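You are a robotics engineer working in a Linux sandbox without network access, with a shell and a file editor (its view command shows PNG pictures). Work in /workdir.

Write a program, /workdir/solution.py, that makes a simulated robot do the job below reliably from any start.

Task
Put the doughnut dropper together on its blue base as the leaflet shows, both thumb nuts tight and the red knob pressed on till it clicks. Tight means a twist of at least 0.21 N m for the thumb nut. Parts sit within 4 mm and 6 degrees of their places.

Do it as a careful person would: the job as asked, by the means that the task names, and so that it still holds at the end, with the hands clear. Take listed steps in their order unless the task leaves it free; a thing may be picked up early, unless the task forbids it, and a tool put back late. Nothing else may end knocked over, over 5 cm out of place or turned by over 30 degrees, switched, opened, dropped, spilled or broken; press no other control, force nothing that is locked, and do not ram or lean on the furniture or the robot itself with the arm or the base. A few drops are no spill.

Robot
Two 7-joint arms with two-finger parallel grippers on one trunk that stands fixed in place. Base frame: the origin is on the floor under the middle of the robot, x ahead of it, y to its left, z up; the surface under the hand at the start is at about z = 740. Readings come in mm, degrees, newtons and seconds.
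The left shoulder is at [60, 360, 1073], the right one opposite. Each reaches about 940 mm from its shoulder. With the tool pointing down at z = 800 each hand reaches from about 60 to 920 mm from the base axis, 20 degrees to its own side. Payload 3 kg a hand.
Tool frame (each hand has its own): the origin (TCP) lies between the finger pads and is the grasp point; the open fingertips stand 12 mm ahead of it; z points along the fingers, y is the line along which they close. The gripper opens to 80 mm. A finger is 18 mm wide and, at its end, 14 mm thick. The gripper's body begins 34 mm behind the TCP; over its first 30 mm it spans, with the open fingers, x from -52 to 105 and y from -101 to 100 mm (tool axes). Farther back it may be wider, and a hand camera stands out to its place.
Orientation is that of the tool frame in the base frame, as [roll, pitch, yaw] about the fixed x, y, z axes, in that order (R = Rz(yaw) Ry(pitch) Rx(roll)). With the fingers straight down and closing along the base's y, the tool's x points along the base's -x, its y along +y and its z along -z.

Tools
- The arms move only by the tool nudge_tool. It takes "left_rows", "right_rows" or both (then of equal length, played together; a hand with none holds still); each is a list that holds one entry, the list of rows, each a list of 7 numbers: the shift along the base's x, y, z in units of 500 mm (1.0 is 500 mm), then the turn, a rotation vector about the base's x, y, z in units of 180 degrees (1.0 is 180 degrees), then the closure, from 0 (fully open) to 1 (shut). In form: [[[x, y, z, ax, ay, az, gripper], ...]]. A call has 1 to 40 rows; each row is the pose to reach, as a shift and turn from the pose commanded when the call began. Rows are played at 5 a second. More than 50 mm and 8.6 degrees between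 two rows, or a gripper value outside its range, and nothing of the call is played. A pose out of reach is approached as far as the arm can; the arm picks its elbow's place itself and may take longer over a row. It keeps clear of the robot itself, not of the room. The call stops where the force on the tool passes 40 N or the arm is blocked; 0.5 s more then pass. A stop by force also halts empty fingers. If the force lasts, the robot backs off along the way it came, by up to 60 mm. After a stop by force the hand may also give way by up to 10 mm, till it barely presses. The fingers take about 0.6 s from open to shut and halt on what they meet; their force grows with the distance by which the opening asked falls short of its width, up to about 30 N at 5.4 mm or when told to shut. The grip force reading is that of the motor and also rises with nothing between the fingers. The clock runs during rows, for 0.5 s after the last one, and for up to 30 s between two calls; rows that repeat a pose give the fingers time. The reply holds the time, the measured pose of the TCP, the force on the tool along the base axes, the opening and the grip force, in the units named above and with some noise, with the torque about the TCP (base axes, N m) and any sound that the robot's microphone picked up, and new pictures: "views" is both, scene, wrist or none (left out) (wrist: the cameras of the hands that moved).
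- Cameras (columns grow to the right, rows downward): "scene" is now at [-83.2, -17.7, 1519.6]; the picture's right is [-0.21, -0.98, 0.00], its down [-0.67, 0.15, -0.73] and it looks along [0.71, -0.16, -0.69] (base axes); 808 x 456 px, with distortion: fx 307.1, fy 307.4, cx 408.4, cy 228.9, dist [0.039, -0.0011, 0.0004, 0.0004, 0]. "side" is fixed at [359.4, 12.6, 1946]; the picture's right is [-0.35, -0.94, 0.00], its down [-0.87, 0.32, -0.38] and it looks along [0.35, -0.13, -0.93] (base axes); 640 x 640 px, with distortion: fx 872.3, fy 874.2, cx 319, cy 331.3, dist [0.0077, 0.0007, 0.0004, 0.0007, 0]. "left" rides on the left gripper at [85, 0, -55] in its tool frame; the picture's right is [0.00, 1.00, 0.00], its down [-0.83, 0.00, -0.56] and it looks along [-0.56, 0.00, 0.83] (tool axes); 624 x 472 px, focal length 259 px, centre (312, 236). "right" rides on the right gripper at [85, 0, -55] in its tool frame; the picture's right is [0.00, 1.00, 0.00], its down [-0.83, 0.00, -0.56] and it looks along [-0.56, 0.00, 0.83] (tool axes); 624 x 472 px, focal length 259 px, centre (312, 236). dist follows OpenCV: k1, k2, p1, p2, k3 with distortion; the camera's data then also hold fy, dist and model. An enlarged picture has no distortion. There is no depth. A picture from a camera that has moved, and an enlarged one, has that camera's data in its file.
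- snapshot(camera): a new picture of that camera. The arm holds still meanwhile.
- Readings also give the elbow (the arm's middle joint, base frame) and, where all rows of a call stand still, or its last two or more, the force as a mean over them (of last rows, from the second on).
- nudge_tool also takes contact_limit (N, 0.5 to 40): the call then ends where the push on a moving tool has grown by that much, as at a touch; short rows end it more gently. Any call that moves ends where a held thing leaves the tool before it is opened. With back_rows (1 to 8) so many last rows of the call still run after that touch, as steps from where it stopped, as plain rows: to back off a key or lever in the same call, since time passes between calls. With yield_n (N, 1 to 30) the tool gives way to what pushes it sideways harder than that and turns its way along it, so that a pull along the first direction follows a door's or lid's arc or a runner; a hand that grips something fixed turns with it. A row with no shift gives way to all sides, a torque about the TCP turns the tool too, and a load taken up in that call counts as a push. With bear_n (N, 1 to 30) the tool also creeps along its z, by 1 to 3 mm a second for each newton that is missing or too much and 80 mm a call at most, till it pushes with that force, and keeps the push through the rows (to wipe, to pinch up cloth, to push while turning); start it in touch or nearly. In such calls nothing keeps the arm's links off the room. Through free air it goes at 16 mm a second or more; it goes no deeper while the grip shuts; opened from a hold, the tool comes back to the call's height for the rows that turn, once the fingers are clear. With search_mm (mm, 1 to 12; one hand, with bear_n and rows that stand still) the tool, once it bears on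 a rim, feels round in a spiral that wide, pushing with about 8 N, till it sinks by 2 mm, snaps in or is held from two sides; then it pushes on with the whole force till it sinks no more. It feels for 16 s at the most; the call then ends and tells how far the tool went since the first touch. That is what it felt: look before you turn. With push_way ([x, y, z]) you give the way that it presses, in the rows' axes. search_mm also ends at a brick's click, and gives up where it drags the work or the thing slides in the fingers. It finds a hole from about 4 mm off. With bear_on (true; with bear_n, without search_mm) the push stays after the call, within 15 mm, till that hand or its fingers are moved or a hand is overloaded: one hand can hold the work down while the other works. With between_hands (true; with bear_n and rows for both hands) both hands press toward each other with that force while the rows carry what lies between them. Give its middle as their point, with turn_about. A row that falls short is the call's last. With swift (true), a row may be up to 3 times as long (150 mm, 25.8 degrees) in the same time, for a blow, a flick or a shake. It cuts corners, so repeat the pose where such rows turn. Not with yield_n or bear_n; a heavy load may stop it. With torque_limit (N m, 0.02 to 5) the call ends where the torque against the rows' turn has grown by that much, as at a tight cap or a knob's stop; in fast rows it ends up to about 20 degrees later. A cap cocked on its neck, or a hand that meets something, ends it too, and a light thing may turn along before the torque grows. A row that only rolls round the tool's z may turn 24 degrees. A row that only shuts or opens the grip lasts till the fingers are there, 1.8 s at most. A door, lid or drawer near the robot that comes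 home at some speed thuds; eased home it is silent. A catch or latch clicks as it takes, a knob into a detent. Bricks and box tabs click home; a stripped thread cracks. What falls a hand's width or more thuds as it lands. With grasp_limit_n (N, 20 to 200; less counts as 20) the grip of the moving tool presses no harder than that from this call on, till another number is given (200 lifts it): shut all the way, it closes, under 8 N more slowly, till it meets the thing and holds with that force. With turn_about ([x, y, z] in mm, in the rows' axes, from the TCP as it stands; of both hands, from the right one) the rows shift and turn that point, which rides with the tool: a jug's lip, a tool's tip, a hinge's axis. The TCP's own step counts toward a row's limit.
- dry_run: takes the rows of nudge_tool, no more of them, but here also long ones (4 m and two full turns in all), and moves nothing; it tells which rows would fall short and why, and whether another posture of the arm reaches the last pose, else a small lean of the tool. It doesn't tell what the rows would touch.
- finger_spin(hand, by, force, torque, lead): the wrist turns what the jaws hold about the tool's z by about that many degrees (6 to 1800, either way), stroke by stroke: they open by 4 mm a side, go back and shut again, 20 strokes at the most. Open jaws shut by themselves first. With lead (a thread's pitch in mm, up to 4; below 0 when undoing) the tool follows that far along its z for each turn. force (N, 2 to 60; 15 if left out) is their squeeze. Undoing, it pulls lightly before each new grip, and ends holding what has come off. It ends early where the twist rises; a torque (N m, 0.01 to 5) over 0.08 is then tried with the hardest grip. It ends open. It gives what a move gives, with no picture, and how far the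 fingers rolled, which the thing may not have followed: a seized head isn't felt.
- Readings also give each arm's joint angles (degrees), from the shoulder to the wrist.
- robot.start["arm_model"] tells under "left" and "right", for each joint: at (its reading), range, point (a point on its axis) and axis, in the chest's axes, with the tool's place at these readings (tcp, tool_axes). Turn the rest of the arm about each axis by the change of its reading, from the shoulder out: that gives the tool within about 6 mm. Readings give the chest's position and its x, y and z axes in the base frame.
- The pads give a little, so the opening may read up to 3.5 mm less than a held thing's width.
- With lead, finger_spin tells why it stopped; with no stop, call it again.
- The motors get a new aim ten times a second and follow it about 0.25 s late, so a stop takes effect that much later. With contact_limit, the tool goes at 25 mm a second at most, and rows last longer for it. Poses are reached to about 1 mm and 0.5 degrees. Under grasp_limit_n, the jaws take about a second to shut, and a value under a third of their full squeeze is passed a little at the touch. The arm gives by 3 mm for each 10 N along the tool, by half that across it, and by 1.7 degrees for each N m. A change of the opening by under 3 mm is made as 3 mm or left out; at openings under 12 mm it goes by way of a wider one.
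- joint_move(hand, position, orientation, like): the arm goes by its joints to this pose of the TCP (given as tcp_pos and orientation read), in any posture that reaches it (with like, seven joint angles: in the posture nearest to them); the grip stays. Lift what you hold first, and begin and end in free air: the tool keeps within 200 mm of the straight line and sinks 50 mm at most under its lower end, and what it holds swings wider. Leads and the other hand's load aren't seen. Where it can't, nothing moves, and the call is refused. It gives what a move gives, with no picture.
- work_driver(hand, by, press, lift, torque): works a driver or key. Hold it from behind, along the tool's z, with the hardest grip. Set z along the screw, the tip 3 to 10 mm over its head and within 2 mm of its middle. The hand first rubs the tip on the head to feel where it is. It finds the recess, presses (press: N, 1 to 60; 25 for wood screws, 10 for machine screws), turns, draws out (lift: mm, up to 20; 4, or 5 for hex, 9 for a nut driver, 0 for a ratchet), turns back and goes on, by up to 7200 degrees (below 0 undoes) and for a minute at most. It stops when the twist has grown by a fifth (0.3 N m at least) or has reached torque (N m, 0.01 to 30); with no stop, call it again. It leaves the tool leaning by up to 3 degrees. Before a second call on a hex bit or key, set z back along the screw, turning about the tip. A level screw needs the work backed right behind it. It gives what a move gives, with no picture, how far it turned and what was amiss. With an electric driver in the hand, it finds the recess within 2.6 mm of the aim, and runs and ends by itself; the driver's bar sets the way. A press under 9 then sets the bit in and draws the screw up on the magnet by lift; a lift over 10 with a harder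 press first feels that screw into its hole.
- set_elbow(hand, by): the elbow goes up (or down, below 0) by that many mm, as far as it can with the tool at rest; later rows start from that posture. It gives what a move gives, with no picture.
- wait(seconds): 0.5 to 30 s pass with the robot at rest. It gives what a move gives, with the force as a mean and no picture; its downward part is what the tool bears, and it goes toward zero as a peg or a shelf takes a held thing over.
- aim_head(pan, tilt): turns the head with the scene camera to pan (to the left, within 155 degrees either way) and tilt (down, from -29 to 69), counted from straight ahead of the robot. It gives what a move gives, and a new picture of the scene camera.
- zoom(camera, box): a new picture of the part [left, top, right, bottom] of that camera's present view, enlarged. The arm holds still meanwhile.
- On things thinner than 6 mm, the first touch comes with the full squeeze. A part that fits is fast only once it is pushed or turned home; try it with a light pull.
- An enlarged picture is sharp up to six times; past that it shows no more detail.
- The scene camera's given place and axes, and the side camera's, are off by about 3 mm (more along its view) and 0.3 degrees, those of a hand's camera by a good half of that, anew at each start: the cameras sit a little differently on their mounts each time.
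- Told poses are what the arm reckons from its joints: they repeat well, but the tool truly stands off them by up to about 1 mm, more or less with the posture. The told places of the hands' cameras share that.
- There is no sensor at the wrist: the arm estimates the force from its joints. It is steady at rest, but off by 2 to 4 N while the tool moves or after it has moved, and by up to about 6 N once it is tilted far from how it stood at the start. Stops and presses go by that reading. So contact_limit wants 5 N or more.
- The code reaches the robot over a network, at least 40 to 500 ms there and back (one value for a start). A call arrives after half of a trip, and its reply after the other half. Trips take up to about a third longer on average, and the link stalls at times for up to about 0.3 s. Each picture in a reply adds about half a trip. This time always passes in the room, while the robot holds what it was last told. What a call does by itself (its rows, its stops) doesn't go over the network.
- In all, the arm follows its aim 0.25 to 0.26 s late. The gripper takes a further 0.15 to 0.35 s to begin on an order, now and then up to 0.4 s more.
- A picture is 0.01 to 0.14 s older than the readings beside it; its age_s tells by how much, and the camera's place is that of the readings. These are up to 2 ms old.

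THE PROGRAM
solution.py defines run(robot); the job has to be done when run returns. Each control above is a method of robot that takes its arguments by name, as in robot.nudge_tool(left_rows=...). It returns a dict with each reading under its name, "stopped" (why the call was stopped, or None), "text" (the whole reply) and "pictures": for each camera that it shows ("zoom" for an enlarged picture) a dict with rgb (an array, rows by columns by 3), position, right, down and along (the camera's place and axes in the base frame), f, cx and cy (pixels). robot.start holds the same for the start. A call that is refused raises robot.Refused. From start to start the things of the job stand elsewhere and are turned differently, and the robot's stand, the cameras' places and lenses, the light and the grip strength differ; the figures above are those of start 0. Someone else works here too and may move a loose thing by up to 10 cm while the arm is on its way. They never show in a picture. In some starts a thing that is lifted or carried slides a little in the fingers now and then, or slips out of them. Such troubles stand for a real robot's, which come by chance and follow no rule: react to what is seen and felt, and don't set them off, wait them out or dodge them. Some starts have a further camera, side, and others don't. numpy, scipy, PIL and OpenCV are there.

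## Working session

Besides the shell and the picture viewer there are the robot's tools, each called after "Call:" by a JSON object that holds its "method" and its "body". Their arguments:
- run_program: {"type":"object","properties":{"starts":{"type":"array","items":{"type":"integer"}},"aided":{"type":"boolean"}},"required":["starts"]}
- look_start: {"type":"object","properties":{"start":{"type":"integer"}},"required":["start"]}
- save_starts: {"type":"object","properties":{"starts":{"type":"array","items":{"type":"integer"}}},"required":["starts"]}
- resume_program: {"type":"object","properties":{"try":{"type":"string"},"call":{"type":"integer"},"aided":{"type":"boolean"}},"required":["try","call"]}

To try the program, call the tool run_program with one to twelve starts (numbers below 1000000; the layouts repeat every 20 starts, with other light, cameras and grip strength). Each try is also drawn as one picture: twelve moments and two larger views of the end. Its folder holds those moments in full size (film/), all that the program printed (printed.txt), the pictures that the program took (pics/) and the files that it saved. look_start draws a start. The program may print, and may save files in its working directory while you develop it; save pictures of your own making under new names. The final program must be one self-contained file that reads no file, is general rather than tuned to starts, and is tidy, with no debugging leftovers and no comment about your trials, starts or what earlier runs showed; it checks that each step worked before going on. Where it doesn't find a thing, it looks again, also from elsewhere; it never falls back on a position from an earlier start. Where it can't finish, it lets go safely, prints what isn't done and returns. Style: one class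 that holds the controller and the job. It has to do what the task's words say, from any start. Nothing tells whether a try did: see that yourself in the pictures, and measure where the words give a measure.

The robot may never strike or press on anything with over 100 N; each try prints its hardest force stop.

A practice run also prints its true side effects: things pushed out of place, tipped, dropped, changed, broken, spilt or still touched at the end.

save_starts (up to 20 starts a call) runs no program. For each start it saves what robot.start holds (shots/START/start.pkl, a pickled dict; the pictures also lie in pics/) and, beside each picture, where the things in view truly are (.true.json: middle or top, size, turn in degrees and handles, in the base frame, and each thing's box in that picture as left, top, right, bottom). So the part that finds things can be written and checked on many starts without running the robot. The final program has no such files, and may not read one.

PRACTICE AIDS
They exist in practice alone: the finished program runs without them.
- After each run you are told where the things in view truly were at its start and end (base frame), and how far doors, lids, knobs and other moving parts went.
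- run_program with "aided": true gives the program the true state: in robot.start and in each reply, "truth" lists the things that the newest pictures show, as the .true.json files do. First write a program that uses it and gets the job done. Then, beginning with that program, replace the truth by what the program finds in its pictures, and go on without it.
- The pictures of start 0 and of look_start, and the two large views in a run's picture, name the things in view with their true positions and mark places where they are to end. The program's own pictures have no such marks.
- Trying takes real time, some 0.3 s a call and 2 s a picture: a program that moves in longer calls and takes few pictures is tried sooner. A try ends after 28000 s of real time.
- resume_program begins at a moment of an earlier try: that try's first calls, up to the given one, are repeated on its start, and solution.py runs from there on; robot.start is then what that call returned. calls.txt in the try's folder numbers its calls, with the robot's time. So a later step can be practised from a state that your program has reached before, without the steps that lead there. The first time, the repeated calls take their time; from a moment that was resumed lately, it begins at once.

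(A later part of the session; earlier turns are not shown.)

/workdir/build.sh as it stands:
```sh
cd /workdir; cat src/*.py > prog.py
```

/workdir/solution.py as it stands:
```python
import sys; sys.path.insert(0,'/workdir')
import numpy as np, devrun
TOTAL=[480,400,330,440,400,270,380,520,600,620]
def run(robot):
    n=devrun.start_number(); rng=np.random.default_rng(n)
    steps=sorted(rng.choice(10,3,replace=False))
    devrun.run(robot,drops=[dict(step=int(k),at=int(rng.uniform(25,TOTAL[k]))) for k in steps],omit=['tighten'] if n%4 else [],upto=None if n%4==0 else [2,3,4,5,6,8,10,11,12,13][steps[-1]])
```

```bash
cd /workdir; cat devrun.py; cat dev_solution.py; cat lg.sh
```

```text
"""dev wrapper: logs calls, fits, truth; saves states for resuming; can inject drops"""
import sys,time,pickle,traceback,os,json,re
import numpy as np, cv2
import prog
from prog import *
np.set_printoptions(precision=1,suppress=True,linewidth=200)
TN={'base':'dropper base','drip pan':'drip pan','spacer tube':'spacer tube','bridge plate':'bridge plate','thumb nut':'thumb nut','forming sleeve':'forming sleeve','batter hopper':'batter hopper','plunger':'dropper plunger','knob':'plunger knob'}
SH={s.name:s for s in (BOARD,BASE,PAN,SPACER,BRIDGE,NUT,SLEEVE,HOPPER,PLUNGER,KNOB)}
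def drawn(view,things,others=(),col=(0,255,0),text=None,im=None):
    if im is None: im=np.ascontiguousarray(view.rgb[...,::-1].astype(np.uint8))
    for t in things:
        P,_=outline(t,view,[o for o in list(others)+list(view.blockers) if o is not t])
        for u in project(view,P): cv2.circle(im,tuple(np.round((u-.5)*16).astype(int)),13,col,-1,cv2.LINE_AA,4)
    if text: cv2.putText(im,text,(4,14),0,.5,(0,255,255))
    return im
def dump_thing(t): return (getattr(t.shape,'name',None) or next(('H'+k for k,s in SH.items() if s.holder is t.shape),None),t.pose,[dump_thing(r) for r in t.riders],{k:v for k,v in vars(t).items() if k not in('shape','pose','riders')})
def load_thing(d):
    t=thing(SH[d[0]] if d[0] in SH else SH[d[0][1:]].holder,d[1],[load_thing(r) for r in d[2]]); vars(t).update(d[3]); return t
LISTS=('loose','holders','lost')
def dump_state(a):
    d={}
    for k,v in vars(a).items():
        if k in('robot','held','routes') or callable(v): continue
        if k in('board','base'): d[k]=dump_thing(v)
        elif k in LISTS: d[k]=[dump_thing(t) for t in v]
        elif k=='readings': d[k]={x:y for x,y in v.items() if x not in('pictures','truth')}
        else: d[k]=v
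    return d
def load_state(a,d):
    a.lost=[]
    for k,v in d.items():
        setattr(a,k,load_thing(v) if k in('board','base') else [load_thing(t) for t in v] if k in LISTS else v)
    a.lost+=[p for p in a.loose if p.pose is None]; a.loose=[p for p in a.loose if p.pose is not None]
    a.held=None
def run(robot,resume=None,action=None,drops=(),skip=None,upto=None,omit=()):
    """drops: dicts step (index), at (mm of carrying), optional tilt (deg), up"""
    f=open('out.txt','w',buffering=1); os.makedirs('dbg',exist_ok=True)
    S=Record(n=0,truth={},prev={},depth=0,t0=time.time(),a=None,views=0,quiet=False,stack=[],drops=[dict(d) for d in drops],task=0,path=0)
    def log(*x): print(f'[{S.n}]'+' '*S.depth,*x,file=f)
    class Proxy:
        start=robot.start; Refused=robot.Refused
        def __getattr__(s,name):
            def g(inject=True,**k):
                h='left' if 'left_rows' in k or k.get('hand')=='left' else 'right'
                a=S.a
                if not a.held: S.path=0
                if inject and name=='nudge_tool' and a.holding(h) and ('bring' in S.stack or 'take' in S.stack) and 'mount' in S.stack:
                    rows=k[h+'_rows'][0]; cum=S.path+np.cumsum(length(np.diff(np.r_[[[0,0,0]],np.array(rows)[:,:3]*500],axis=0))); S.path=cum[-1]
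                    d=next((d for d in S.drops if d['step']==len(a.base.riders)),None)
                    if d and cum[-1]>d['at']:
                        S.drops.remove(d); n=int(np.argmax(cum>d['at'])); op=1-min(80,a.opening(h)+16)/80
                        log('INJECT drop',d)
                        if d.get('tilt'):
                            a.readings.update(g(False,**{h+'_rows':[rows[:n+1]]}))
                            t=a.tool(h); v=t[:3,1]*d['tilt']; m=int(abs(d['tilt'])/8)+1; up=d.get('up',40)
                            rr=[[0,0,up/500*i/m,*(v*i/m/180),rows[0][6]] for i in range(1,m+1)]
                            g(False,**{h+'_rows':[rr+[rr[-1]]+[rr[-1][:6]+[op]]*4]})
                        else:
                            rows=rows[:n+3]; rows=rows+[rows[-1]]*5
                            g(False,**{h+'_rows':[(rows[:n]+[r[:6]+[op] for r in rows[n:n+5]])[:40]]})
                        return g(False,**{h+'_rows':[[[0,0,0.02,0,0,0,op],[0,0,0.04,0,0,0,op]]+[[0,0,0.05,0,0,0,1]]*4]})
                S.n+=1; r=getattr(robot,name)(**k)
                extra=[x for x in r['text'].split('\n') if not x.startswith(('left_','right_','clock','chest','head pan','right joints allow','left joints allow'))]
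                if name not in('zoom','snapshot') and h+'_tcp_pos' in r:
                    ex=' | '.join(extra).replace('the force on the tool changed by as much as was asked','TOUCH').replace("; the commanded pose now lies on the row's line, as far along as the tool got",'')
                    log('   .',name[:11],h[0],len(k[h+'_rows'][0]) if h+'_rows' in k else '',{x:y for x,y in k.items() if 'rows' not in x and x not in('hand','position','orientation','like')} or '','t',r['clock'],np.array(r[h+'_tcp_pos']),'o',r[h+'_opening'],'F',r[h+'_force'],'q',np.round(r[h+'_joint angles']).astype(int),'elb',np.round(r[h+'_elbow']).astype(int),ex)
                if r.get('truth'):
                    T={}
                    for t in r['truth']: T.setdefault(t['name'],[]).append(t)
                    S.truth=T
                    for n,ts in T.items():
                        for t in ts:
                            old=S.prev.get(n,[])
                            if old and len(old)>=len(ts) and min(np.linalg.norm(np.subtract(t['centre'],o['centre'])) for o in old)>3 and not(S.a.held and TN[S.a.held.part.shape.name]==n): log('   TRUTH moved',n,t['centre'],'yaw',t['yaw'],'tilt',t['tilt'])
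                        if len(ts)>=len(S.prev.get(n,[])): S.prev[n]=ts
                return r
            return g
    ofit=prog.fit; oview=prog.make_view; obest=prog.best_fit
    def mview(p,c,b=()):
        v=oview(p,c,b); v.n=S.n; v.ims=[]
        pickle.dump(dict(rgb=cv2.imencode('.png',p['rgb'])[1],f=p['f'],cx=p['cx'],cy=p['cy'],camera=c,truth=S.truth,state={k:x for k,x in dump_state(S.a).items() if k not in('cameras','arms')},held=S.a.held and (S.a.held.hand,S.a.held.part.shape.name,S.a.held.pose),blockers=[x.pose for x in b],stack=list(S.stack)),open(f'dbg/{S.n:03d}.pkl','wb'))
        cv2.imwrite(f'dbg/{S.n:03d}.jpg',p['rgb'][...,::-1])
        return v
    def report(item,views,others,pose,sup):
        name=getattr(item.shape,'name','pads'); m=carry(pose,item.shape.middle) if pose is not None else np.zeros(3)
        ts=S.truth.get(TN.get(name),[]); e=''
        if ts:
            t=min(ts,key=lambda t:np.linalg.norm(m-t['centre'])); e=f"err {m-t['centre']} ttilt {t['tilt']}"
        if pose is None: return log('   fit',name,'none')
        log('   fit',name,[v.n for v in views],'sup',round(sup,2),m,'tilt',round(float(tilt(pose)),1),'d',m-middle_of(item) if item.pose is not None else '',e)
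        for v in views:
            im=drawn(v,[moved(item,pose)],others,(0,255,0) if sup>SEEN else (0,0,255),None if v.ims else f'{v.n} {name} {round(sup,2)}',v.ims[0] if v.ims else None); v.ims[:]=[im]; cv2.imwrite(f'dbg/{v.n:03d}.jpg',im)
    def lfit(item,views,others,*a,**k):
        pose,sup=ofit(item,views,others,*a,**k)
        if sys._getframe(1).f_code.co_name in('line_up','measure'): report(item,views,others,pose,sup)
        return pose,sup
    def lbest(item,poses,views,others,*a,**k):
        pose,sup=obest(item,poses,views,others,*a,**k)
        if sys._getframe(1).f_code.co_name!='measure': report(item,views,others,pose,sup)
        return pose,sup
    prog.fit=lfit; prog.make_view=mview; prog.best_fit=lbest
    if resume:
        d=pickle.load(open(resume,'rb')); Proxy.start=dict(pickle.load(open('/workdir/shots/0/start.pkl','rb'))); S.n=d.pop('n'); skip=d.pop('task',skip) if skip is None else skip; d.pop('task',0)
    class Dev(Assembler):
        def tasks(self): return [(n,(lambda:None) if any(o in n for o in omit) else t) for n,t in list(Assembler.tasks(self))[skip:upto]]
    def wrap(name):
        o=getattr(Assembler,name)
        def g(a,*x,**k):
            if name=='persist': S.task+=1
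            if name in('persist','survey','mount') and not a.held: pickle.dump(dict(dump_state(a),n=S.n,task=(skip or 0)+S.task-1),open(f'dbg/state{S.n:03d}.st','wb'))
            if name not in('persist',): log(name,*[getattr(getattr(y,'shape',None),'name','') if not isinstance(y,str) else y for y in x[:1]],f'(real {time.time()-S.t0:.0f}s)')
            S.depth+=1; S.stack.append(name)
            before=a.held and a.held.pose
            try: r=o(a,*x,**k)
            except RuntimeError as e:
                if not hasattr(e,'seen'): e.seen=1; log('TROUBLE',e)
                raise
            finally: S.depth-=1; S.stack.pop()
            if name=='plan':
                t0,t1=r.start@r.grip.pose,r.end@r.grip.pose; ang=lambda t:(round(float(np.degrees(np.arctan2(t[1,1],t[0,1])))-90),round(float(tilt(t@DOWN)*np.sign(t[2,0]+1e-3))))
                log('  ->',r.hand,'final' if r.final else f'STAGE tilt {tilt(r.end):.0f}','cost',round(r.cost,2),'w',getattr(r.grip,'width',''),'lift',round(r.lift),'yaw/lean',ang(t0),ang(t1),t0[:3,3],t1[:3,3])
            if name=='follow_held' and (r>3 or length((a.held.pose-before)[:3,3])>2.5): log('  -> held change',(a.held.pose-before)[:3,3],turn_between(before,a.held.pose))
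            if name=='calibrate': log('  ->',np.round((a.mounts[x[0]]-CAMERA_MOUNT)[:3,3],2).tolist())
            if name=='inspect': log('  -> inspect',r)
            if name=='approach': log('  -> rider',x[0].pose[:3,3])
            return r
        setattr(Dev,name,g)
    for n in 'persist calibrate survey measure_base mount plan take bring insert set_down tighten follow_held press prepare free_hands inspect straighten approach make_way shove'.split():
        if hasattr(Assembler,n): wrap(n)
    a=S.a=Dev(Proxy())
    if resume: load_state(a,d)
    try:
        if action: action(a,log)
        else: a.run()
        log('END real',round(time.time()-S.t0))
    except Exception: log('CRASH',traceback.format_exc()); print('CRASH')
    finally: prog.fit=ofit; prog.make_view=oview; prog.best_fit=obest
def start_number(): return int(re.search(r'start(\d+)',os.getcwd())[1])
import sys; sys.path.insert(0,'/workdir')
import devrun
def run(robot): devrun.run(robot)
# usage: lg.sh run [from [to]] [all]
f=$(ls -d /workdir/runs/$1*/ | head -1)out.txt
awk -v a=${2:-0} -v b=${3:-99999} '{n=substr($1,2)+0; if($1!~/^\[/ || (n>=a&&n<=b)) print}' $f | if [ -z "$4" ]; then grep -vE "^\[[0-9]+\] +\. ((nudge_tool|joint_move) .*\] $)|^\[[0-9]+\] +(plan|follow_held|take|insert|bring|approach) "; else cat; fi | sed -E 's/ elb \[[^]]*\]//; s/ +/ /g; s/\[ /[/g' | cut -c1-200
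```

```bash
cd /workdir; cp solution.py inject_solution.py; bash build.sh; cp prog.py solution.py; cp -r src tmp/src_v26; python3 -c "import time; t=time.time(); import solution; print(time.time()-t)"; df -h /workdir | tail -1; du -sh runs
```

```text
5.090214729309082
/dev/vda        252G  6.9G   75G   9% /
5.3G	runs
```

Call:
{"method": "run_program", "body": {"starts": [212,213,214,215,216,217,218,219,222,229]}}

```text
start 212: the program ran to its end; ended at 1160 s after 372 calls; force stops 0; side effects: none; picture: runs/026_start212/film.png
truly, at the start (base frame, mm): dropper base middle [765.0, -124.0, 807.0], turned -91.0 degrees; drip pan middle [718.0, 167.0, 764.0], turned -91.0 degrees; bridge plate middle [704.0, -378.0, 770.0], turned -91.0 degrees; forming sleeve middle [798.0, -294.0, 774.0], turned -91.0 degrees; batter hopper middle [843.0, 130.0, 795.0], turned -91.0 degrees; dropper plunger middle [821.0, -450.0, 839.0], turned -1.0 degrees; spacer tube middle [757.0, 31.0, 787.0], turned -91.0 degrees; spacer tube middle [817.0, 30.0, 787.0], turned -91.0 degrees; plunger knob middle [797.0, -374.0, 766.0], turned 179.0 degrees; thumb nut middle [692.0, 77.0, 760.0], turned 179.0 degrees; thumb nut middle [692.0, 17.0, 760.0], turned 179.0 degrees
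truly, at the end (base frame, mm): dropper base middle [764.0, -124.0, 807.0], turned -91.0 degrees; drip pan middle [764.0, -124.0, 779.0], turned -136.0 degrees; bridge plate middle [765.0, -124.0, 841.0], turned -91.0 degrees; forming sleeve middle [765.0, -124.0, 834.0], turned -47.0 degrees; batter hopper middle [765.0, -124.0, 887.0], turned -62.0 degrees; dropper plunger middle [765.0, -124.0, 898.0], turned 89.0 degrees; spacer tube middle [763.0, -204.0, 802.0], turned -137.0 degrees; spacer tube middle [766.0, -45.0, 802.0], turned -142.0 degrees; plunger knob middle [765.0, -124.0, 989.0], turned -151.0 degrees; thumb nut middle [765.0, -44.0, 853.0], turned 156.0 degrees; thumb nut middle [763.0, -204.0, 853.0], turned 95.0 degrees
Trouble in the task to fit the spacer tube: it slipped out of the fingers.
The dropper is put together.

start 213: the program ran to its end; ended at 1313 s after 412 calls; force stops 0; side effects: none; picture: runs/026_start213/film.png
truly, at the start (base frame, mm): dropper base middle [772.0, -121.0, 807.0], turned -90.0 degrees; drip pan middle [723.0, 169.0, 764.0], turned -90.0 degrees; bridge plate middle [712.0, -376.0, 770.0], turned -90.0 degrees; forming sleeve middle [806.0, -292.0, 774.0], turned -90.0 degrees; batter hopper middle [848.0, 133.0, 795.0], turned -90.0 degrees; dropper plunger middle [830.0, -447.0, 839.0], turned 0.0 degrees; spacer tube middle [762.0, 34.0, 787.0], turned -90.0 degrees; spacer tube middle [822.0, 33.0, 787.0], turned -90.0 degrees; plunger knob middle [805.0, -372.0, 766.0], turned 180.0 degrees; thumb nut middle [697.0, 79.0, 760.0], turned 180.0 degrees; thumb nut middle [697.0, 19.0, 760.0], turned 180.0 degrees
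truly, at the end (base frame, mm): dropper base middle [771.0, -122.0, 807.0], turned -90.0 degrees; drip pan middle [771.0, -123.0, 779.0], turned -133.0 degrees; bridge plate middle [771.0, -122.0, 841.0], turned -90.0 degrees; forming sleeve middle [771.0, -123.0, 834.0], turned -48.0 degrees; batter hopper middle [770.0, -123.0, 887.0], turned -77.0 degrees; dropper plunger middle [770.0, -123.0, 898.0], turned -92.0 degrees; spacer tube middle [771.0, -202.0, 802.0], turned -121.0 degrees; spacer tube middle [772.0, -42.0, 802.0], turned -151.0 degrees; plunger knob middle [770.0, -123.0, 989.0], turned -147.0 degrees; thumb nut middle [771.0, -42.0, 853.0], turned 138.0 degrees; thumb nut middle [771.0, -202.0, 853.0], turned 93.0 degrees
truly, parts that move: pedal bin lid turns from 0 (shut) to 94 (open) degrees: -0 at the start, -0 to -0 on the way, -0 at the end
Trouble in the task to fit the plunger: it slipped out of the fingers.
The dropper is put together.

start 214: the program ran to its end; ended at 1568 s after 466 calls; force stops 0; side effects: none; picture: runs/026_start214/film.png
truly, at the start (base frame, mm): dropper base middle [746.0, -122.0, 807.0], turned -91.0 degrees; drip pan middle [702.0, 169.0, 764.0], turned -91.0 degrees; bridge plate middle [683.0, -375.0, 770.0], turned -91.0 degrees; forming sleeve middle [777.0, -292.0, 774.0], turned -91.0 degrees; batter hopper middle [826.0, 132.0, 795.0], turned -91.0 degrees; dropper plunger middle [799.0, -448.0, 839.0], turned -1.0 degrees; spacer tube middle [739.0, 34.0, 787.0], turned -91.0 degrees; spacer tube middle [799.0, 32.0, 787.0], turned -91.0 degrees; plunger knob middle [776.0, -372.0, 766.0], turned 179.0 degrees; thumb nut middle [675.0, 80.0, 760.0], turned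 179.0 degrees; thumb nut middle [674.0, 20.0, 760.0], turned 179.0 degrees; doughnut dropper board middle [806.0, -123.0, 762.0], turned -91.0 degrees
truly, at the end (base frame, mm): dropper base middle [745.0, -122.0, 807.0], turned -91.0 degrees; drip pan middle [745.0, -122.0, 779.0], turned -153.0 degrees; bridge plate middle [746.0, -121.0, 841.0], turned -91.0 degrees; forming sleeve middle [747.0, -122.0, 834.0], turned -122.0 degrees; batter hopper middle [747.0, -122.0, 887.0], turned -64.0 degrees; dropper plunger middle [747.0, -122.0, 898.0], turned 88.0 degrees; spacer tube middle [744.0, -201.0, 802.0], turned -107.0 degrees; spacer tube middle [747.0, -42.0, 802.0], turned -161.0 degrees; plunger knob middle [747.0, -122.0, 989.0], turned -152.0 degrees; thumb nut middle [747.0, -42.0, 853.0], turned 155.0 degrees; thumb nut middle [744.0, -202.0, 853.0], turned 92.0 degrees
truly, parts that move: pedal bin lid turns from 0 (shut) to 94 (open) degrees: -0 at the start, -0 to -0 on the way, -0 at the end
Trouble in the task to fit the plunger: it slipped out of the fingers.
The dropper is put together.

start 215: the program ran to its end; ended at 1552 s after 416 calls; force stops 0; side effects: none; picture: runs/026_start215/film.png
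truly, at the start (base frame, mm): dropper base middle [762.0, -127.0, 807.0], turned -91.0 degrees; drip pan middle [716.0, 163.0, 764.0], turned -91.0 degrees; bridge plate middle [701.0, -382.0, 770.0], turned -91.0 degrees; forming sleeve middle [795.0, -298.0, 774.0], turned -91.0 degrees; batter hopper middle [841.0, 127.0, 795.0], turned -91.0 degrees; dropper plunger middle [818.0, -453.0, 839.0], turned -1.0 degrees; spacer tube middle [754.0, 28.0, 787.0], turned -91.0 degrees; spacer tube middle [814.0, 27.0, 787.0], turned -91.0 degrees; plunger knob middle [794.0, -378.0, 766.0], turned 179.0 degrees; thumb nut middle [690.0, 74.0, 760.0], turned 179.0 degrees; thumb nut middle [689.0, 14.0, 760.0], turned 179.0 degrees
truly, at the end (base frame, mm): dropper base middle [761.0, -128.0, 807.0], turned -92.0 degrees; drip pan middle [762.0, -128.0, 779.0], turned -101.0 degrees; bridge plate middle [762.0, -127.0, 841.0], turned -92.0 degrees; forming sleeve middle [763.0, -128.0, 834.0], turned -47.0 degrees; batter hopper middle [763.0, -129.0, 887.0], turned -58.0 degrees; dropper plunger middle [762.0, -129.0, 898.0], turned 88.0 degrees; spacer tube middle [759.0, -208.0, 802.0], turned -123.0 degrees; spacer tube middle [764.0, -49.0, 802.0], turned -137.0 degrees; plunger knob middle [762.0, -129.0, 989.0], turned -152.0 degrees; thumb nut middle [764.0, -48.0, 853.0], turned 141.0 degrees; thumb nut middle [759.0, -208.0, 853.0], turned -177.0 degrees
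Trouble in the task to fit the drip pan: it doesn't seem to sit right.
The dropper is put together.

start 216: the program ran to its end; ended at 1227 s after 359 calls; force stops 0; side effects: none; picture: runs/026_start216/film.png
truly, at the start (base frame, mm): dropper base middle [748.0, -121.0, 807.0], turned -89.0 degrees; drip pan middle [691.0, 168.0, 764.0], turned -89.0 degrees; bridge plate middle [697.0, -377.0, 770.0], turned -89.0 degrees; forming sleeve middle [788.0, -290.0, 774.0], turned -89.0 degrees; batter hopper middle [817.0, 136.0, 795.0], turned -89.0 degrees; dropper plunger middle [817.0, -444.0, 839.0], turned 1.0 degrees; spacer tube middle [734.0, 34.0, 787.0], turned -89.0 degrees; spacer tube middle [794.0, 36.0, 787.0], turned -89.0 degrees; plunger knob middle [790.0, -370.0, 766.0], turned -179.0 degrees; thumb nut middle [668.0, 77.0, 760.0], turned -179.0 degrees; thumb nut middle [670.0, 17.0, 760.0], turned -179.0 degrees
truly, at the end (base frame, mm): dropper base middle [747.0, -121.0, 807.0], turned -89.0 degrees; drip pan middle [749.0, -121.0, 779.0], turned -148.0 degrees; bridge plate middle [748.0, -121.0, 841.0], turned -89.0 degrees; forming sleeve middle [749.0, -121.0, 834.0], turned -43.0 degrees; batter hopper middle [749.0, -121.0, 887.0], turned -59.0 degrees; dropper plunger middle [749.0, -120.0, 898.0], turned 91.0 degrees; spacer tube middle [749.0, -201.0, 802.0], turned -102.0 degrees; spacer tube middle [746.0, -41.0, 802.0], turned -148.0 degrees; plunger knob middle [749.0, -120.0, 989.0], turned -162.0 degrees; thumb nut middle [746.0, -41.0, 853.0], turned 157.0 degrees; thumb nut middle [749.0, -201.0, 853.0], turned -174.0 degrees
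The dropper is put together.

start 217: the program ran to its end; ended at 1251 s after 371 calls; force stops 0; side effects: none; picture: runs/026_start217/film.png
truly, at the start (base frame, mm): dropper base middle [766.0, -122.0, 807.0], turned -91.0 degrees; drip pan middle [720.0, 168.0, 764.0], turned -91.0 degrees; bridge plate middle [706.0, -377.0, 770.0], turned -91.0 degrees; forming sleeve middle [800.0, -293.0, 774.0], turned -91.0 degrees; batter hopper middle [844.0, 132.0, 795.0], turned -91.0 degrees; dropper plunger middle [823.0, -448.0, 839.0], turned -1.0 degrees; spacer tube middle [758.0, 33.0, 787.0], turned -91.0 degrees; spacer tube middle [818.0, 32.0, 787.0], turned -91.0 degrees; plunger knob middle [799.0, -373.0, 766.0], turned 179.0 degrees; thumb nut middle [694.0, 78.0, 760.0], turned 179.0 degrees; thumb nut middle [693.0, 18.0, 760.0], turned 179.0 degrees
truly, at the end (base frame, mm): dropper base middle [766.0, -123.0, 807.0], turned -90.0 degrees; drip pan middle [766.0, -123.0, 779.0], turned -136.0 degrees; bridge plate middle [766.0, -123.0, 841.0], turned -90.0 degrees; forming sleeve middle [767.0, -123.0, 834.0], turned -46.0 degrees; batter hopper middle [768.0, -123.0, 887.0], turned -60.0 degrees; dropper plunger middle [766.0, -122.0, 898.0], turned 90.0 degrees; spacer tube middle [765.0, -203.0, 802.0], turned -122.0 degrees; spacer tube middle [767.0, -43.0, 802.0], turned -167.0 degrees; plunger knob middle [766.0, -122.0, 989.0], turned -151.0 degrees; thumb nut middle [766.0, -43.0, 853.0], turned 158.0 degrees; thumb nut middle [765.0, -203.0, 853.0], turned 95.0 degrees
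The dropper is put together.

start 218: the program ran to its end; ended at 1322 s after 372 calls; force stops 0; side effects: none; picture: runs/026_start218/film.png
truly, at the start (base frame, mm): dropper base middle [770.0, -118.0, 807.0], turned -90.0 degrees; drip pan middle [720.0, 172.0, 764.0], turned -90.0 degrees; bridge plate middle [712.0, -373.0, 770.0], turned -90.0 degrees; forming sleeve middle [805.0, -288.0, 774.0], turned -90.0 degrees; batter hopper middle [845.0, 137.0, 795.0], turned -90.0 degrees; dropper plunger middle [830.0, -443.0, 839.0], turned 0.0 degrees; spacer tube middle [760.0, 37.0, 787.0], turned -90.0 degrees; spacer tube middle [820.0, 37.0, 787.0], turned -90.0 degrees; plunger knob middle [805.0, -368.0, 766.0], turned -180.0 degrees; thumb nut middle [695.0, 82.0, 760.0], turned -180.0 degrees; thumb nut middle [695.0, 22.0, 760.0], turned -180.0 degrees
truly, at the end (base frame, mm): dropper base middle [769.0, -118.0, 807.0], turned -90.0 degrees; drip pan middle [770.0, -118.0, 779.0], turned -134.0 degrees; bridge plate middle [769.0, -118.0, 841.0], turned -89.0 degrees; forming sleeve middle [771.0, -118.0, 834.0], turned -45.0 degrees; batter hopper middle [771.0, -119.0, 887.0], turned -59.0 degrees; dropper plunger middle [770.0, -118.0, 898.0], turned 90.0 degrees; spacer tube middle [770.0, -198.0, 802.0], turned -121.0 degrees; spacer tube middle [769.0, -38.0, 802.0], turned -135.0 degrees; plunger knob middle [770.0, -118.0, 989.0], turned -165.0 degrees; thumb nut middle [769.0, -38.0, 853.0], turned 143.0 degrees; thumb nut middle [770.0, -198.0, 853.0], turned 98.0 degrees
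The dropper is put together.

start 219: the program ran to its end; ended at 1414 s after 429 calls; force stops 0; side effects: none; picture: runs/026_start219/film.png
truly, at the start (base frame, mm): dropper base middle [770.0, -118.0, 807.0], turned -90.0 degrees; drip pan middle [720.0, 172.0, 764.0], turned -90.0 degrees; bridge plate middle [712.0, -373.0, 770.0], turned -90.0 degrees; forming sleeve middle [805.0, -288.0, 774.0], turned -90.0 degrees; batter hopper middle [845.0, 137.0, 795.0], turned -90.0 degrees; dropper plunger middle [830.0, -443.0, 839.0], turned 0.0 degrees; spacer tube middle [760.0, 37.0, 787.0], turned -90.0 degrees; spacer tube middle [820.0, 37.0, 787.0], turned -90.0 degrees; plunger knob middle [805.0, -368.0, 766.0], turned 180.0 degrees; thumb nut middle [695.0, 82.0, 760.0], turned -180.0 degrees; thumb nut middle [695.0, 22.0, 760.0], turned -180.0 degrees
truly, at the end (base frame, mm): dropper base middle [769.0, -118.0, 807.0], turned -90.0 degrees; drip pan middle [769.0, -117.0, 779.0], turned -135.0 degrees; bridge plate middle [769.0, -117.0, 841.0], turned -90.0 degrees; forming sleeve middle [769.0, -117.0, 834.0], turned -91.0 degrees; batter hopper middle [769.0, -118.0, 887.0], turned -60.0 degrees; dropper plunger middle [770.0, -116.0, 898.0], turned 90.0 degrees; spacer tube middle [769.0, -198.0, 802.0], turned -127.0 degrees; spacer tube middle [770.0, -38.0, 802.0], turned -136.0 degrees; plunger knob middle [770.0, -116.0, 989.0], turned -150.0 degrees; thumb nut middle [769.0, -38.0, 853.0], turned 145.0 degrees; thumb nut middle [769.0, -198.0, 853.0], turned 97.0 degrees
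Trouble in the task to fit the spacer tube: it slipped out of the fingers.
Trouble in the task to fit the thumb nut: it slipped out of the fingers.
Trouble in the task to fit the forming sleeve: the fingers didn't close on it as they should.
The dropper is put together.

start 222: the program ran to its end; ended at 1378 s after 418 calls; force stops 0; side effects: none; picture: runs/026_start222/film.png
truly, at the start (base frame, mm): dropper base middle [745.0, -222.0, 807.0], turned -92.0 degrees; drip pan middle [708.0, 70.0, 764.0], turned -92.0 degrees; bridge plate middle [677.0, -474.0, 770.0], turned -92.0 degrees; forming sleeve middle [773.0, -393.0, 774.0], turned -92.0 degrees; batter hopper middle [831.0, 30.0, 795.0], turned -92.0 degrees; dropper plunger middle [792.0, -549.0, 839.0], turned -2.0 degrees; spacer tube middle [742.0, -66.0, 787.0], turned -92.0 degrees; spacer tube middle [802.0, -69.0, 787.0], turned -92.0 degrees; plunger knob middle [770.0, -473.0, 766.0], turned 178.0 degrees; thumb nut middle [679.0, -19.0, 760.0], turned 178.0 degrees; thumb nut middle [676.0, -79.0, 760.0], turned 178.0 degrees
truly, at the end (base frame, mm): dropper base middle [745.0, -222.0, 807.0], turned -92.0 degrees; drip pan middle [745.0, -222.0, 779.0], turned -95.0 degrees; bridge plate middle [745.0, -222.0, 841.0], turned -92.0 degrees; forming sleeve middle [745.0, -223.0, 834.0], turned -64.0 degrees; batter hopper middle [745.0, -224.0, 887.0], turned 161.0 degrees; dropper plunger middle [744.0, -223.0, 898.0], turned 84.0 degrees; spacer tube middle [741.0, -301.0, 802.0], turned -133.0 degrees; spacer tube middle [748.0, -143.0, 802.0], turned -95.0 degrees; plunger knob middle [744.0, -223.0, 989.0], turned -168.0 degrees; thumb nut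 middle [748.0, -142.0, 853.0], turned 137.0 degrees; thumb nut middle [741.0, -302.0, 853.0], turned -168.0 degrees
truly, parts that move: pedal bin lid turns from 0 (shut) to 94 (open) degrees: -0 at the start, -0 to -0 on the way, -0 at the end
Trouble in the task to fit the thumb nut: it slipped out of the fingers.
Trouble in the task to fit the forming sleeve: the fingers didn't close on it as they should.
The dropper is put together.

start 229: the program ran to its end; ended at 1115 s after 356 calls; force stops 0; side effects: none; picture: runs/026_start229/film.png
truly, at the start (base frame, mm): dropper base middle [734.0, -122.0, 807.0], turned -93.0 degrees; drip pan middle [702.0, 170.0, 764.0], turned -93.0 degrees; bridge plate middle [661.0, -373.0, 770.0], turned -93.0 degrees; forming sleeve middle [759.0, -294.0, 774.0], turned -93.0 degrees; batter hopper middle [824.0, 128.0, 795.0], turned -93.0 degrees; dropper plunger middle [775.0, -450.0, 839.0], turned -3.0 degrees; spacer tube middle [734.0, 33.0, 787.0], turned -93.0 degrees; spacer tube middle [794.0, 29.0, 787.0], turned -93.0 degrees; plunger knob middle [754.0, -374.0, 766.0], turned 177.0 degrees; thumb nut middle [671.0, 82.0, 760.0], turned 177.0 degrees; thumb nut middle [668.0, 22.0, 760.0], turned 177.0 degrees
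truly, at the end (base frame, mm): dropper base middle [734.0, -123.0, 807.0], turned -93.0 degrees; drip pan middle [734.0, -122.0, 779.0], turned -126.0 degrees; bridge plate middle [735.0, -123.0, 841.0], turned -93.0 degrees; forming sleeve middle [735.0, -123.0, 834.0], turned -112.0 degrees; batter hopper middle [735.0, -124.0, 887.0], turned -67.0 degrees; dropper plunger middle [734.0, -123.0, 898.0], turned 87.0 degrees; spacer tube middle [729.0, -203.0, 802.0], turned -112.0 degrees; spacer tube middle [739.0, -42.0, 802.0], turned -158.0 degrees; plunger knob middle [733.0, -122.0, 989.0], turned -156.0 degrees; thumb nut middle [739.0, -43.0, 853.0], turned 150.0 degrees; thumb nut middle [729.0, -202.0, 853.0], turned 93.0 degrees
truly, parts that move: pedal bin lid turns from 0 (shut) to 94 (open) degrees: -0 at the start, -0 to -0 on the way, -0 at the end
The dropper is put together.
```

```bash
cd /workdir; cat nutyaw.py; ls runs/026_start222; head -30 runs/026_start222/calls.txt | cut -c1-220; grep -n finger_spin runs/026_start222/calls.txt | cut -c1-260
```

```text
"""nut's true turn relative to the base at each look during tightening"""
import sys,re,pickle,glob,numpy as np
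for run in sys.argv[1:]:
  for d in sorted(glob.glob(f'runs/{run}*')):
    L=open(d+'/out.txt').read().split('\n'); out=[]; first={}; spin=''; intight=False
    for l in L:
        m=re.match(r'\[(\d+)\]',l)
        if re.search(r'\] +(tighten|mount) ',l): intight='tighten' in l
        if 'finger_spin' in l and 'rolled' in l:
            spin=re.search(r'rolled: (-?\d+)',l)[1]+('R' if 'rose to the' in l else 'r' if 'stopped' in l else '')
        if 'fit thumb nut' in l and m:
            n=int(m[1])
            try: T=pickle.load(open(f'{d}/dbg/{n:03d}.pkl','rb'))
            except Exception: continue
            if not intight: continue
            tr=T['truth']; b=tr['dropper base'][0]
            c=np.array([float(x) for x in re.search(r'sup \S+ \[([^\]]*)\]',l)[1].split()])
            t=min(tr['thumb nut'],key=lambda t:np.linalg.norm(c-t['centre'])); side=t['centre'][1]>b['centre'][1]
            y=t['yaw']-b['yaw']
            if side not in first: first[side]=y; out.append(f'\n   nut{int(side)} y0 {y:.0f} z {t["centre"][2]}:')
            else: out.append(f'{spin}>{(first[side]-y)%360:.0f}')
            spin=''
    print(d,' '.join(out))
calls.txt
film
film.png
pics
printed.txt
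solution.py
1 1.1 s nudge_tool
2 1.4 s zoom
3 1.8 s zoom
4 3.3 s nudge_tool
5 3.5 s zoom
6 4.0 s zoom
7 7.5 s nudge_tool
8 10.8 s joint_move
9 14.3 s nudge_tool
10 17.6 s joint_move
11 17.9 s zoom
12 23.0 s zoom
13 39.0 s joint_move
14 42.6 s nudge_tool
15 42.8 s zoom
16 46.7 s nudge_tool
17 47.9 s joint_move
18 52.8 s nudge_tool
19 53.8 s nudge_tool
20 54.1 s zoom
21 63.0 s nudge_tool
22 64.0 s nudge_tool
23 65.0 s joint_move
24 70.5 s nudge_tool
25 70.7 s zoom
26 77.5 s nudge_tool
27 78.5 s joint_move
28 83.9 s nudge_tool
29 84.9 s nudge_tool
30 86.7 s nudge_tool
187:187 516.1 s finger_spin
197:197 596.9 s finger_spin
207:207 627.8 s finger_spin
216:216 653.9 s finger_spin
217:217 666.6 s finger_spin
218:218 691.4 s finger_spin
253:253 829.0 s finger_spin
263:263 911.5 s finger_spin
272:272 951.3 s finger_spin
273:273 964.3 s finger_spin
274:274 977.1 s finger_spin
```

View /workdir/runs/026_start222/film.png

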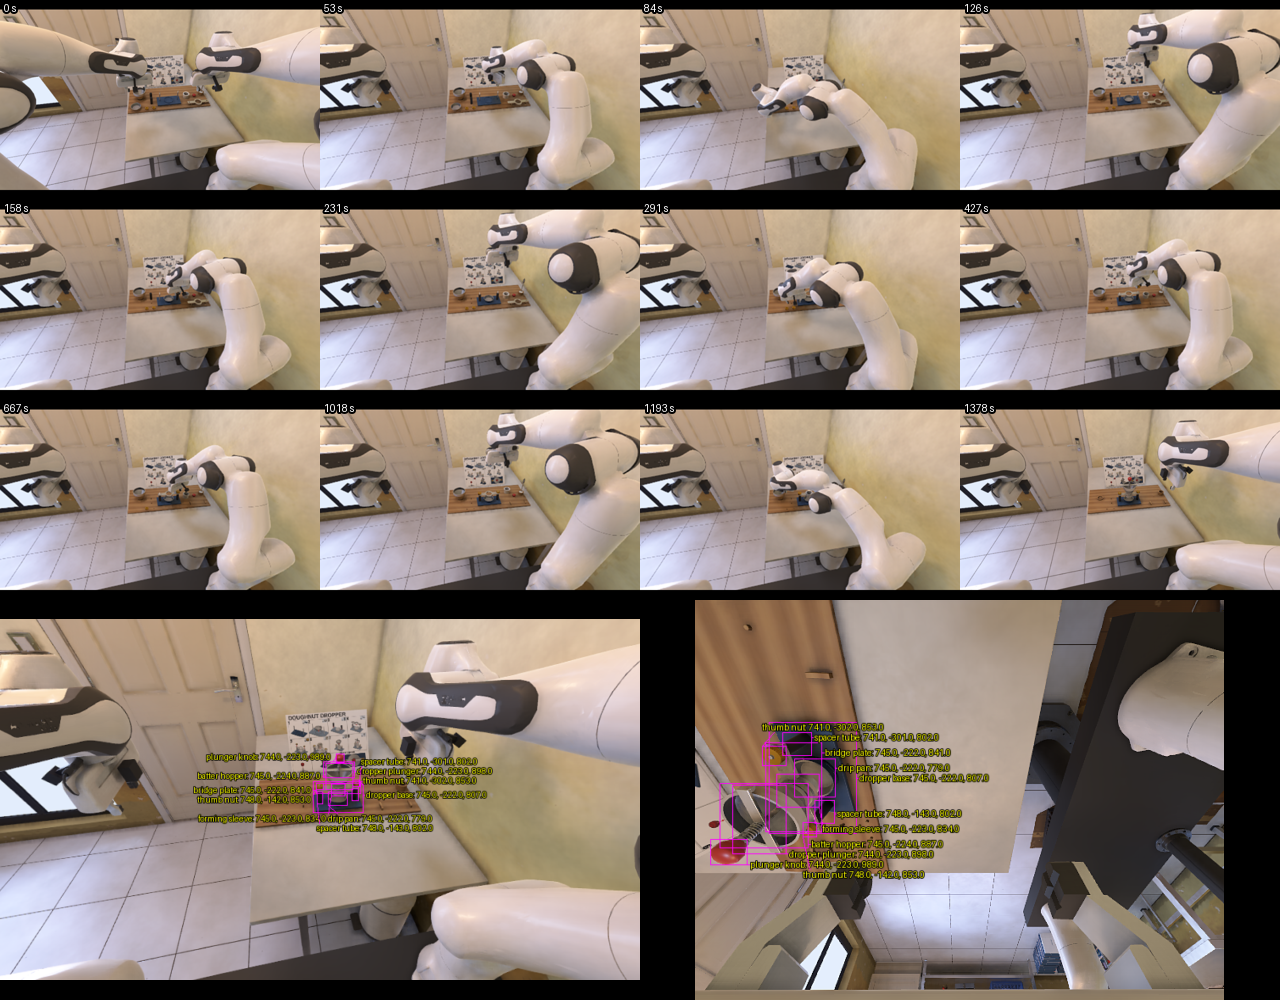

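```bash
cd /workdir; cp solution.py tmp/solution_v26_ok.py; cp dev_solution.py solution.py; ls runs/026_start222/pics | wc -l; ls runs/026_start222/pics | tail -40 | tr '\n' ' '; sed -n 274,310p runs/026_start222/calls.txt | tr '\n' ';'
```

```text
226
400_zoom.json 400_zoom.png 406_zoom.json 406_zoom.png 409_zoom.json 409_zoom.png 410_zoom.json 410_zoom.png 412_zoom.json 412_zoom.png 420_zoom.json 420_zoom.png 422_zoom.json 422_zoom.png 428_zoom.json 428_zoom.png 431_zoom.json 431_zoom.png 432_zoom.json 432_zoom.png 433_zoom.json 433_zoom.png 434_zoom.json 434_zoom.png 435_zoom.json 435_zoom.png 442_zoom.json 442_zoom.png 444_zoom.json 444_zoom.png 445_zoom.json 445_zoom.png 454_zoom.json 454_zoom.png 455_zoom.json 455_zoom.png 464_zoom.json 464_zoom.png 465_zoom.json 465_zoom.png 274 977.1 s finger_spin;275 978.5 s nudge_tool;276 979.9 s nudge_tool;277 989.3 s nudge_tool;278 990.6 s joint_move;279 995.2 s nudge_tool;280 995.5 s zoom;281 1001.9 s nudge_tool;282 1002.9 s nudge_tool;283 1004.7 s nudge_tool;284 1006.6 s nudge_tool;285 1008.4 s nudge_tool;286 1009.8 s nudge_tool;287 1011.4 s nudge_tool;288 1013.3 s nudge_tool;289 1017.7 s nudge_tool;290 1021.0 s joint_move;291 1021.3 s zoom;292 1026.0 s joint_move;293 1030.2 s nudge_tool;294 1030.5 s zoom;295 1035.1 s nudge_tool;296 1035.4 s zoom;297 1070.3 s nudge_tool;298 1073.6 s joint_move;299 1073.9 s zoom;300 1080.2 s joint_move;301 1084.6 s nudge_tool;302 1084.9 s zoom;303 1089.5 s nudge_tool;304 1089.8 s zoom;305 1123.9 s nudge_tool;306 1124.2 s zoom;307 1131.1 s nudge_tool;308 1132.1 s nudge_tool;309 1134.1 s nudge_tool;310 1136.2 s nudge_tool;
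```

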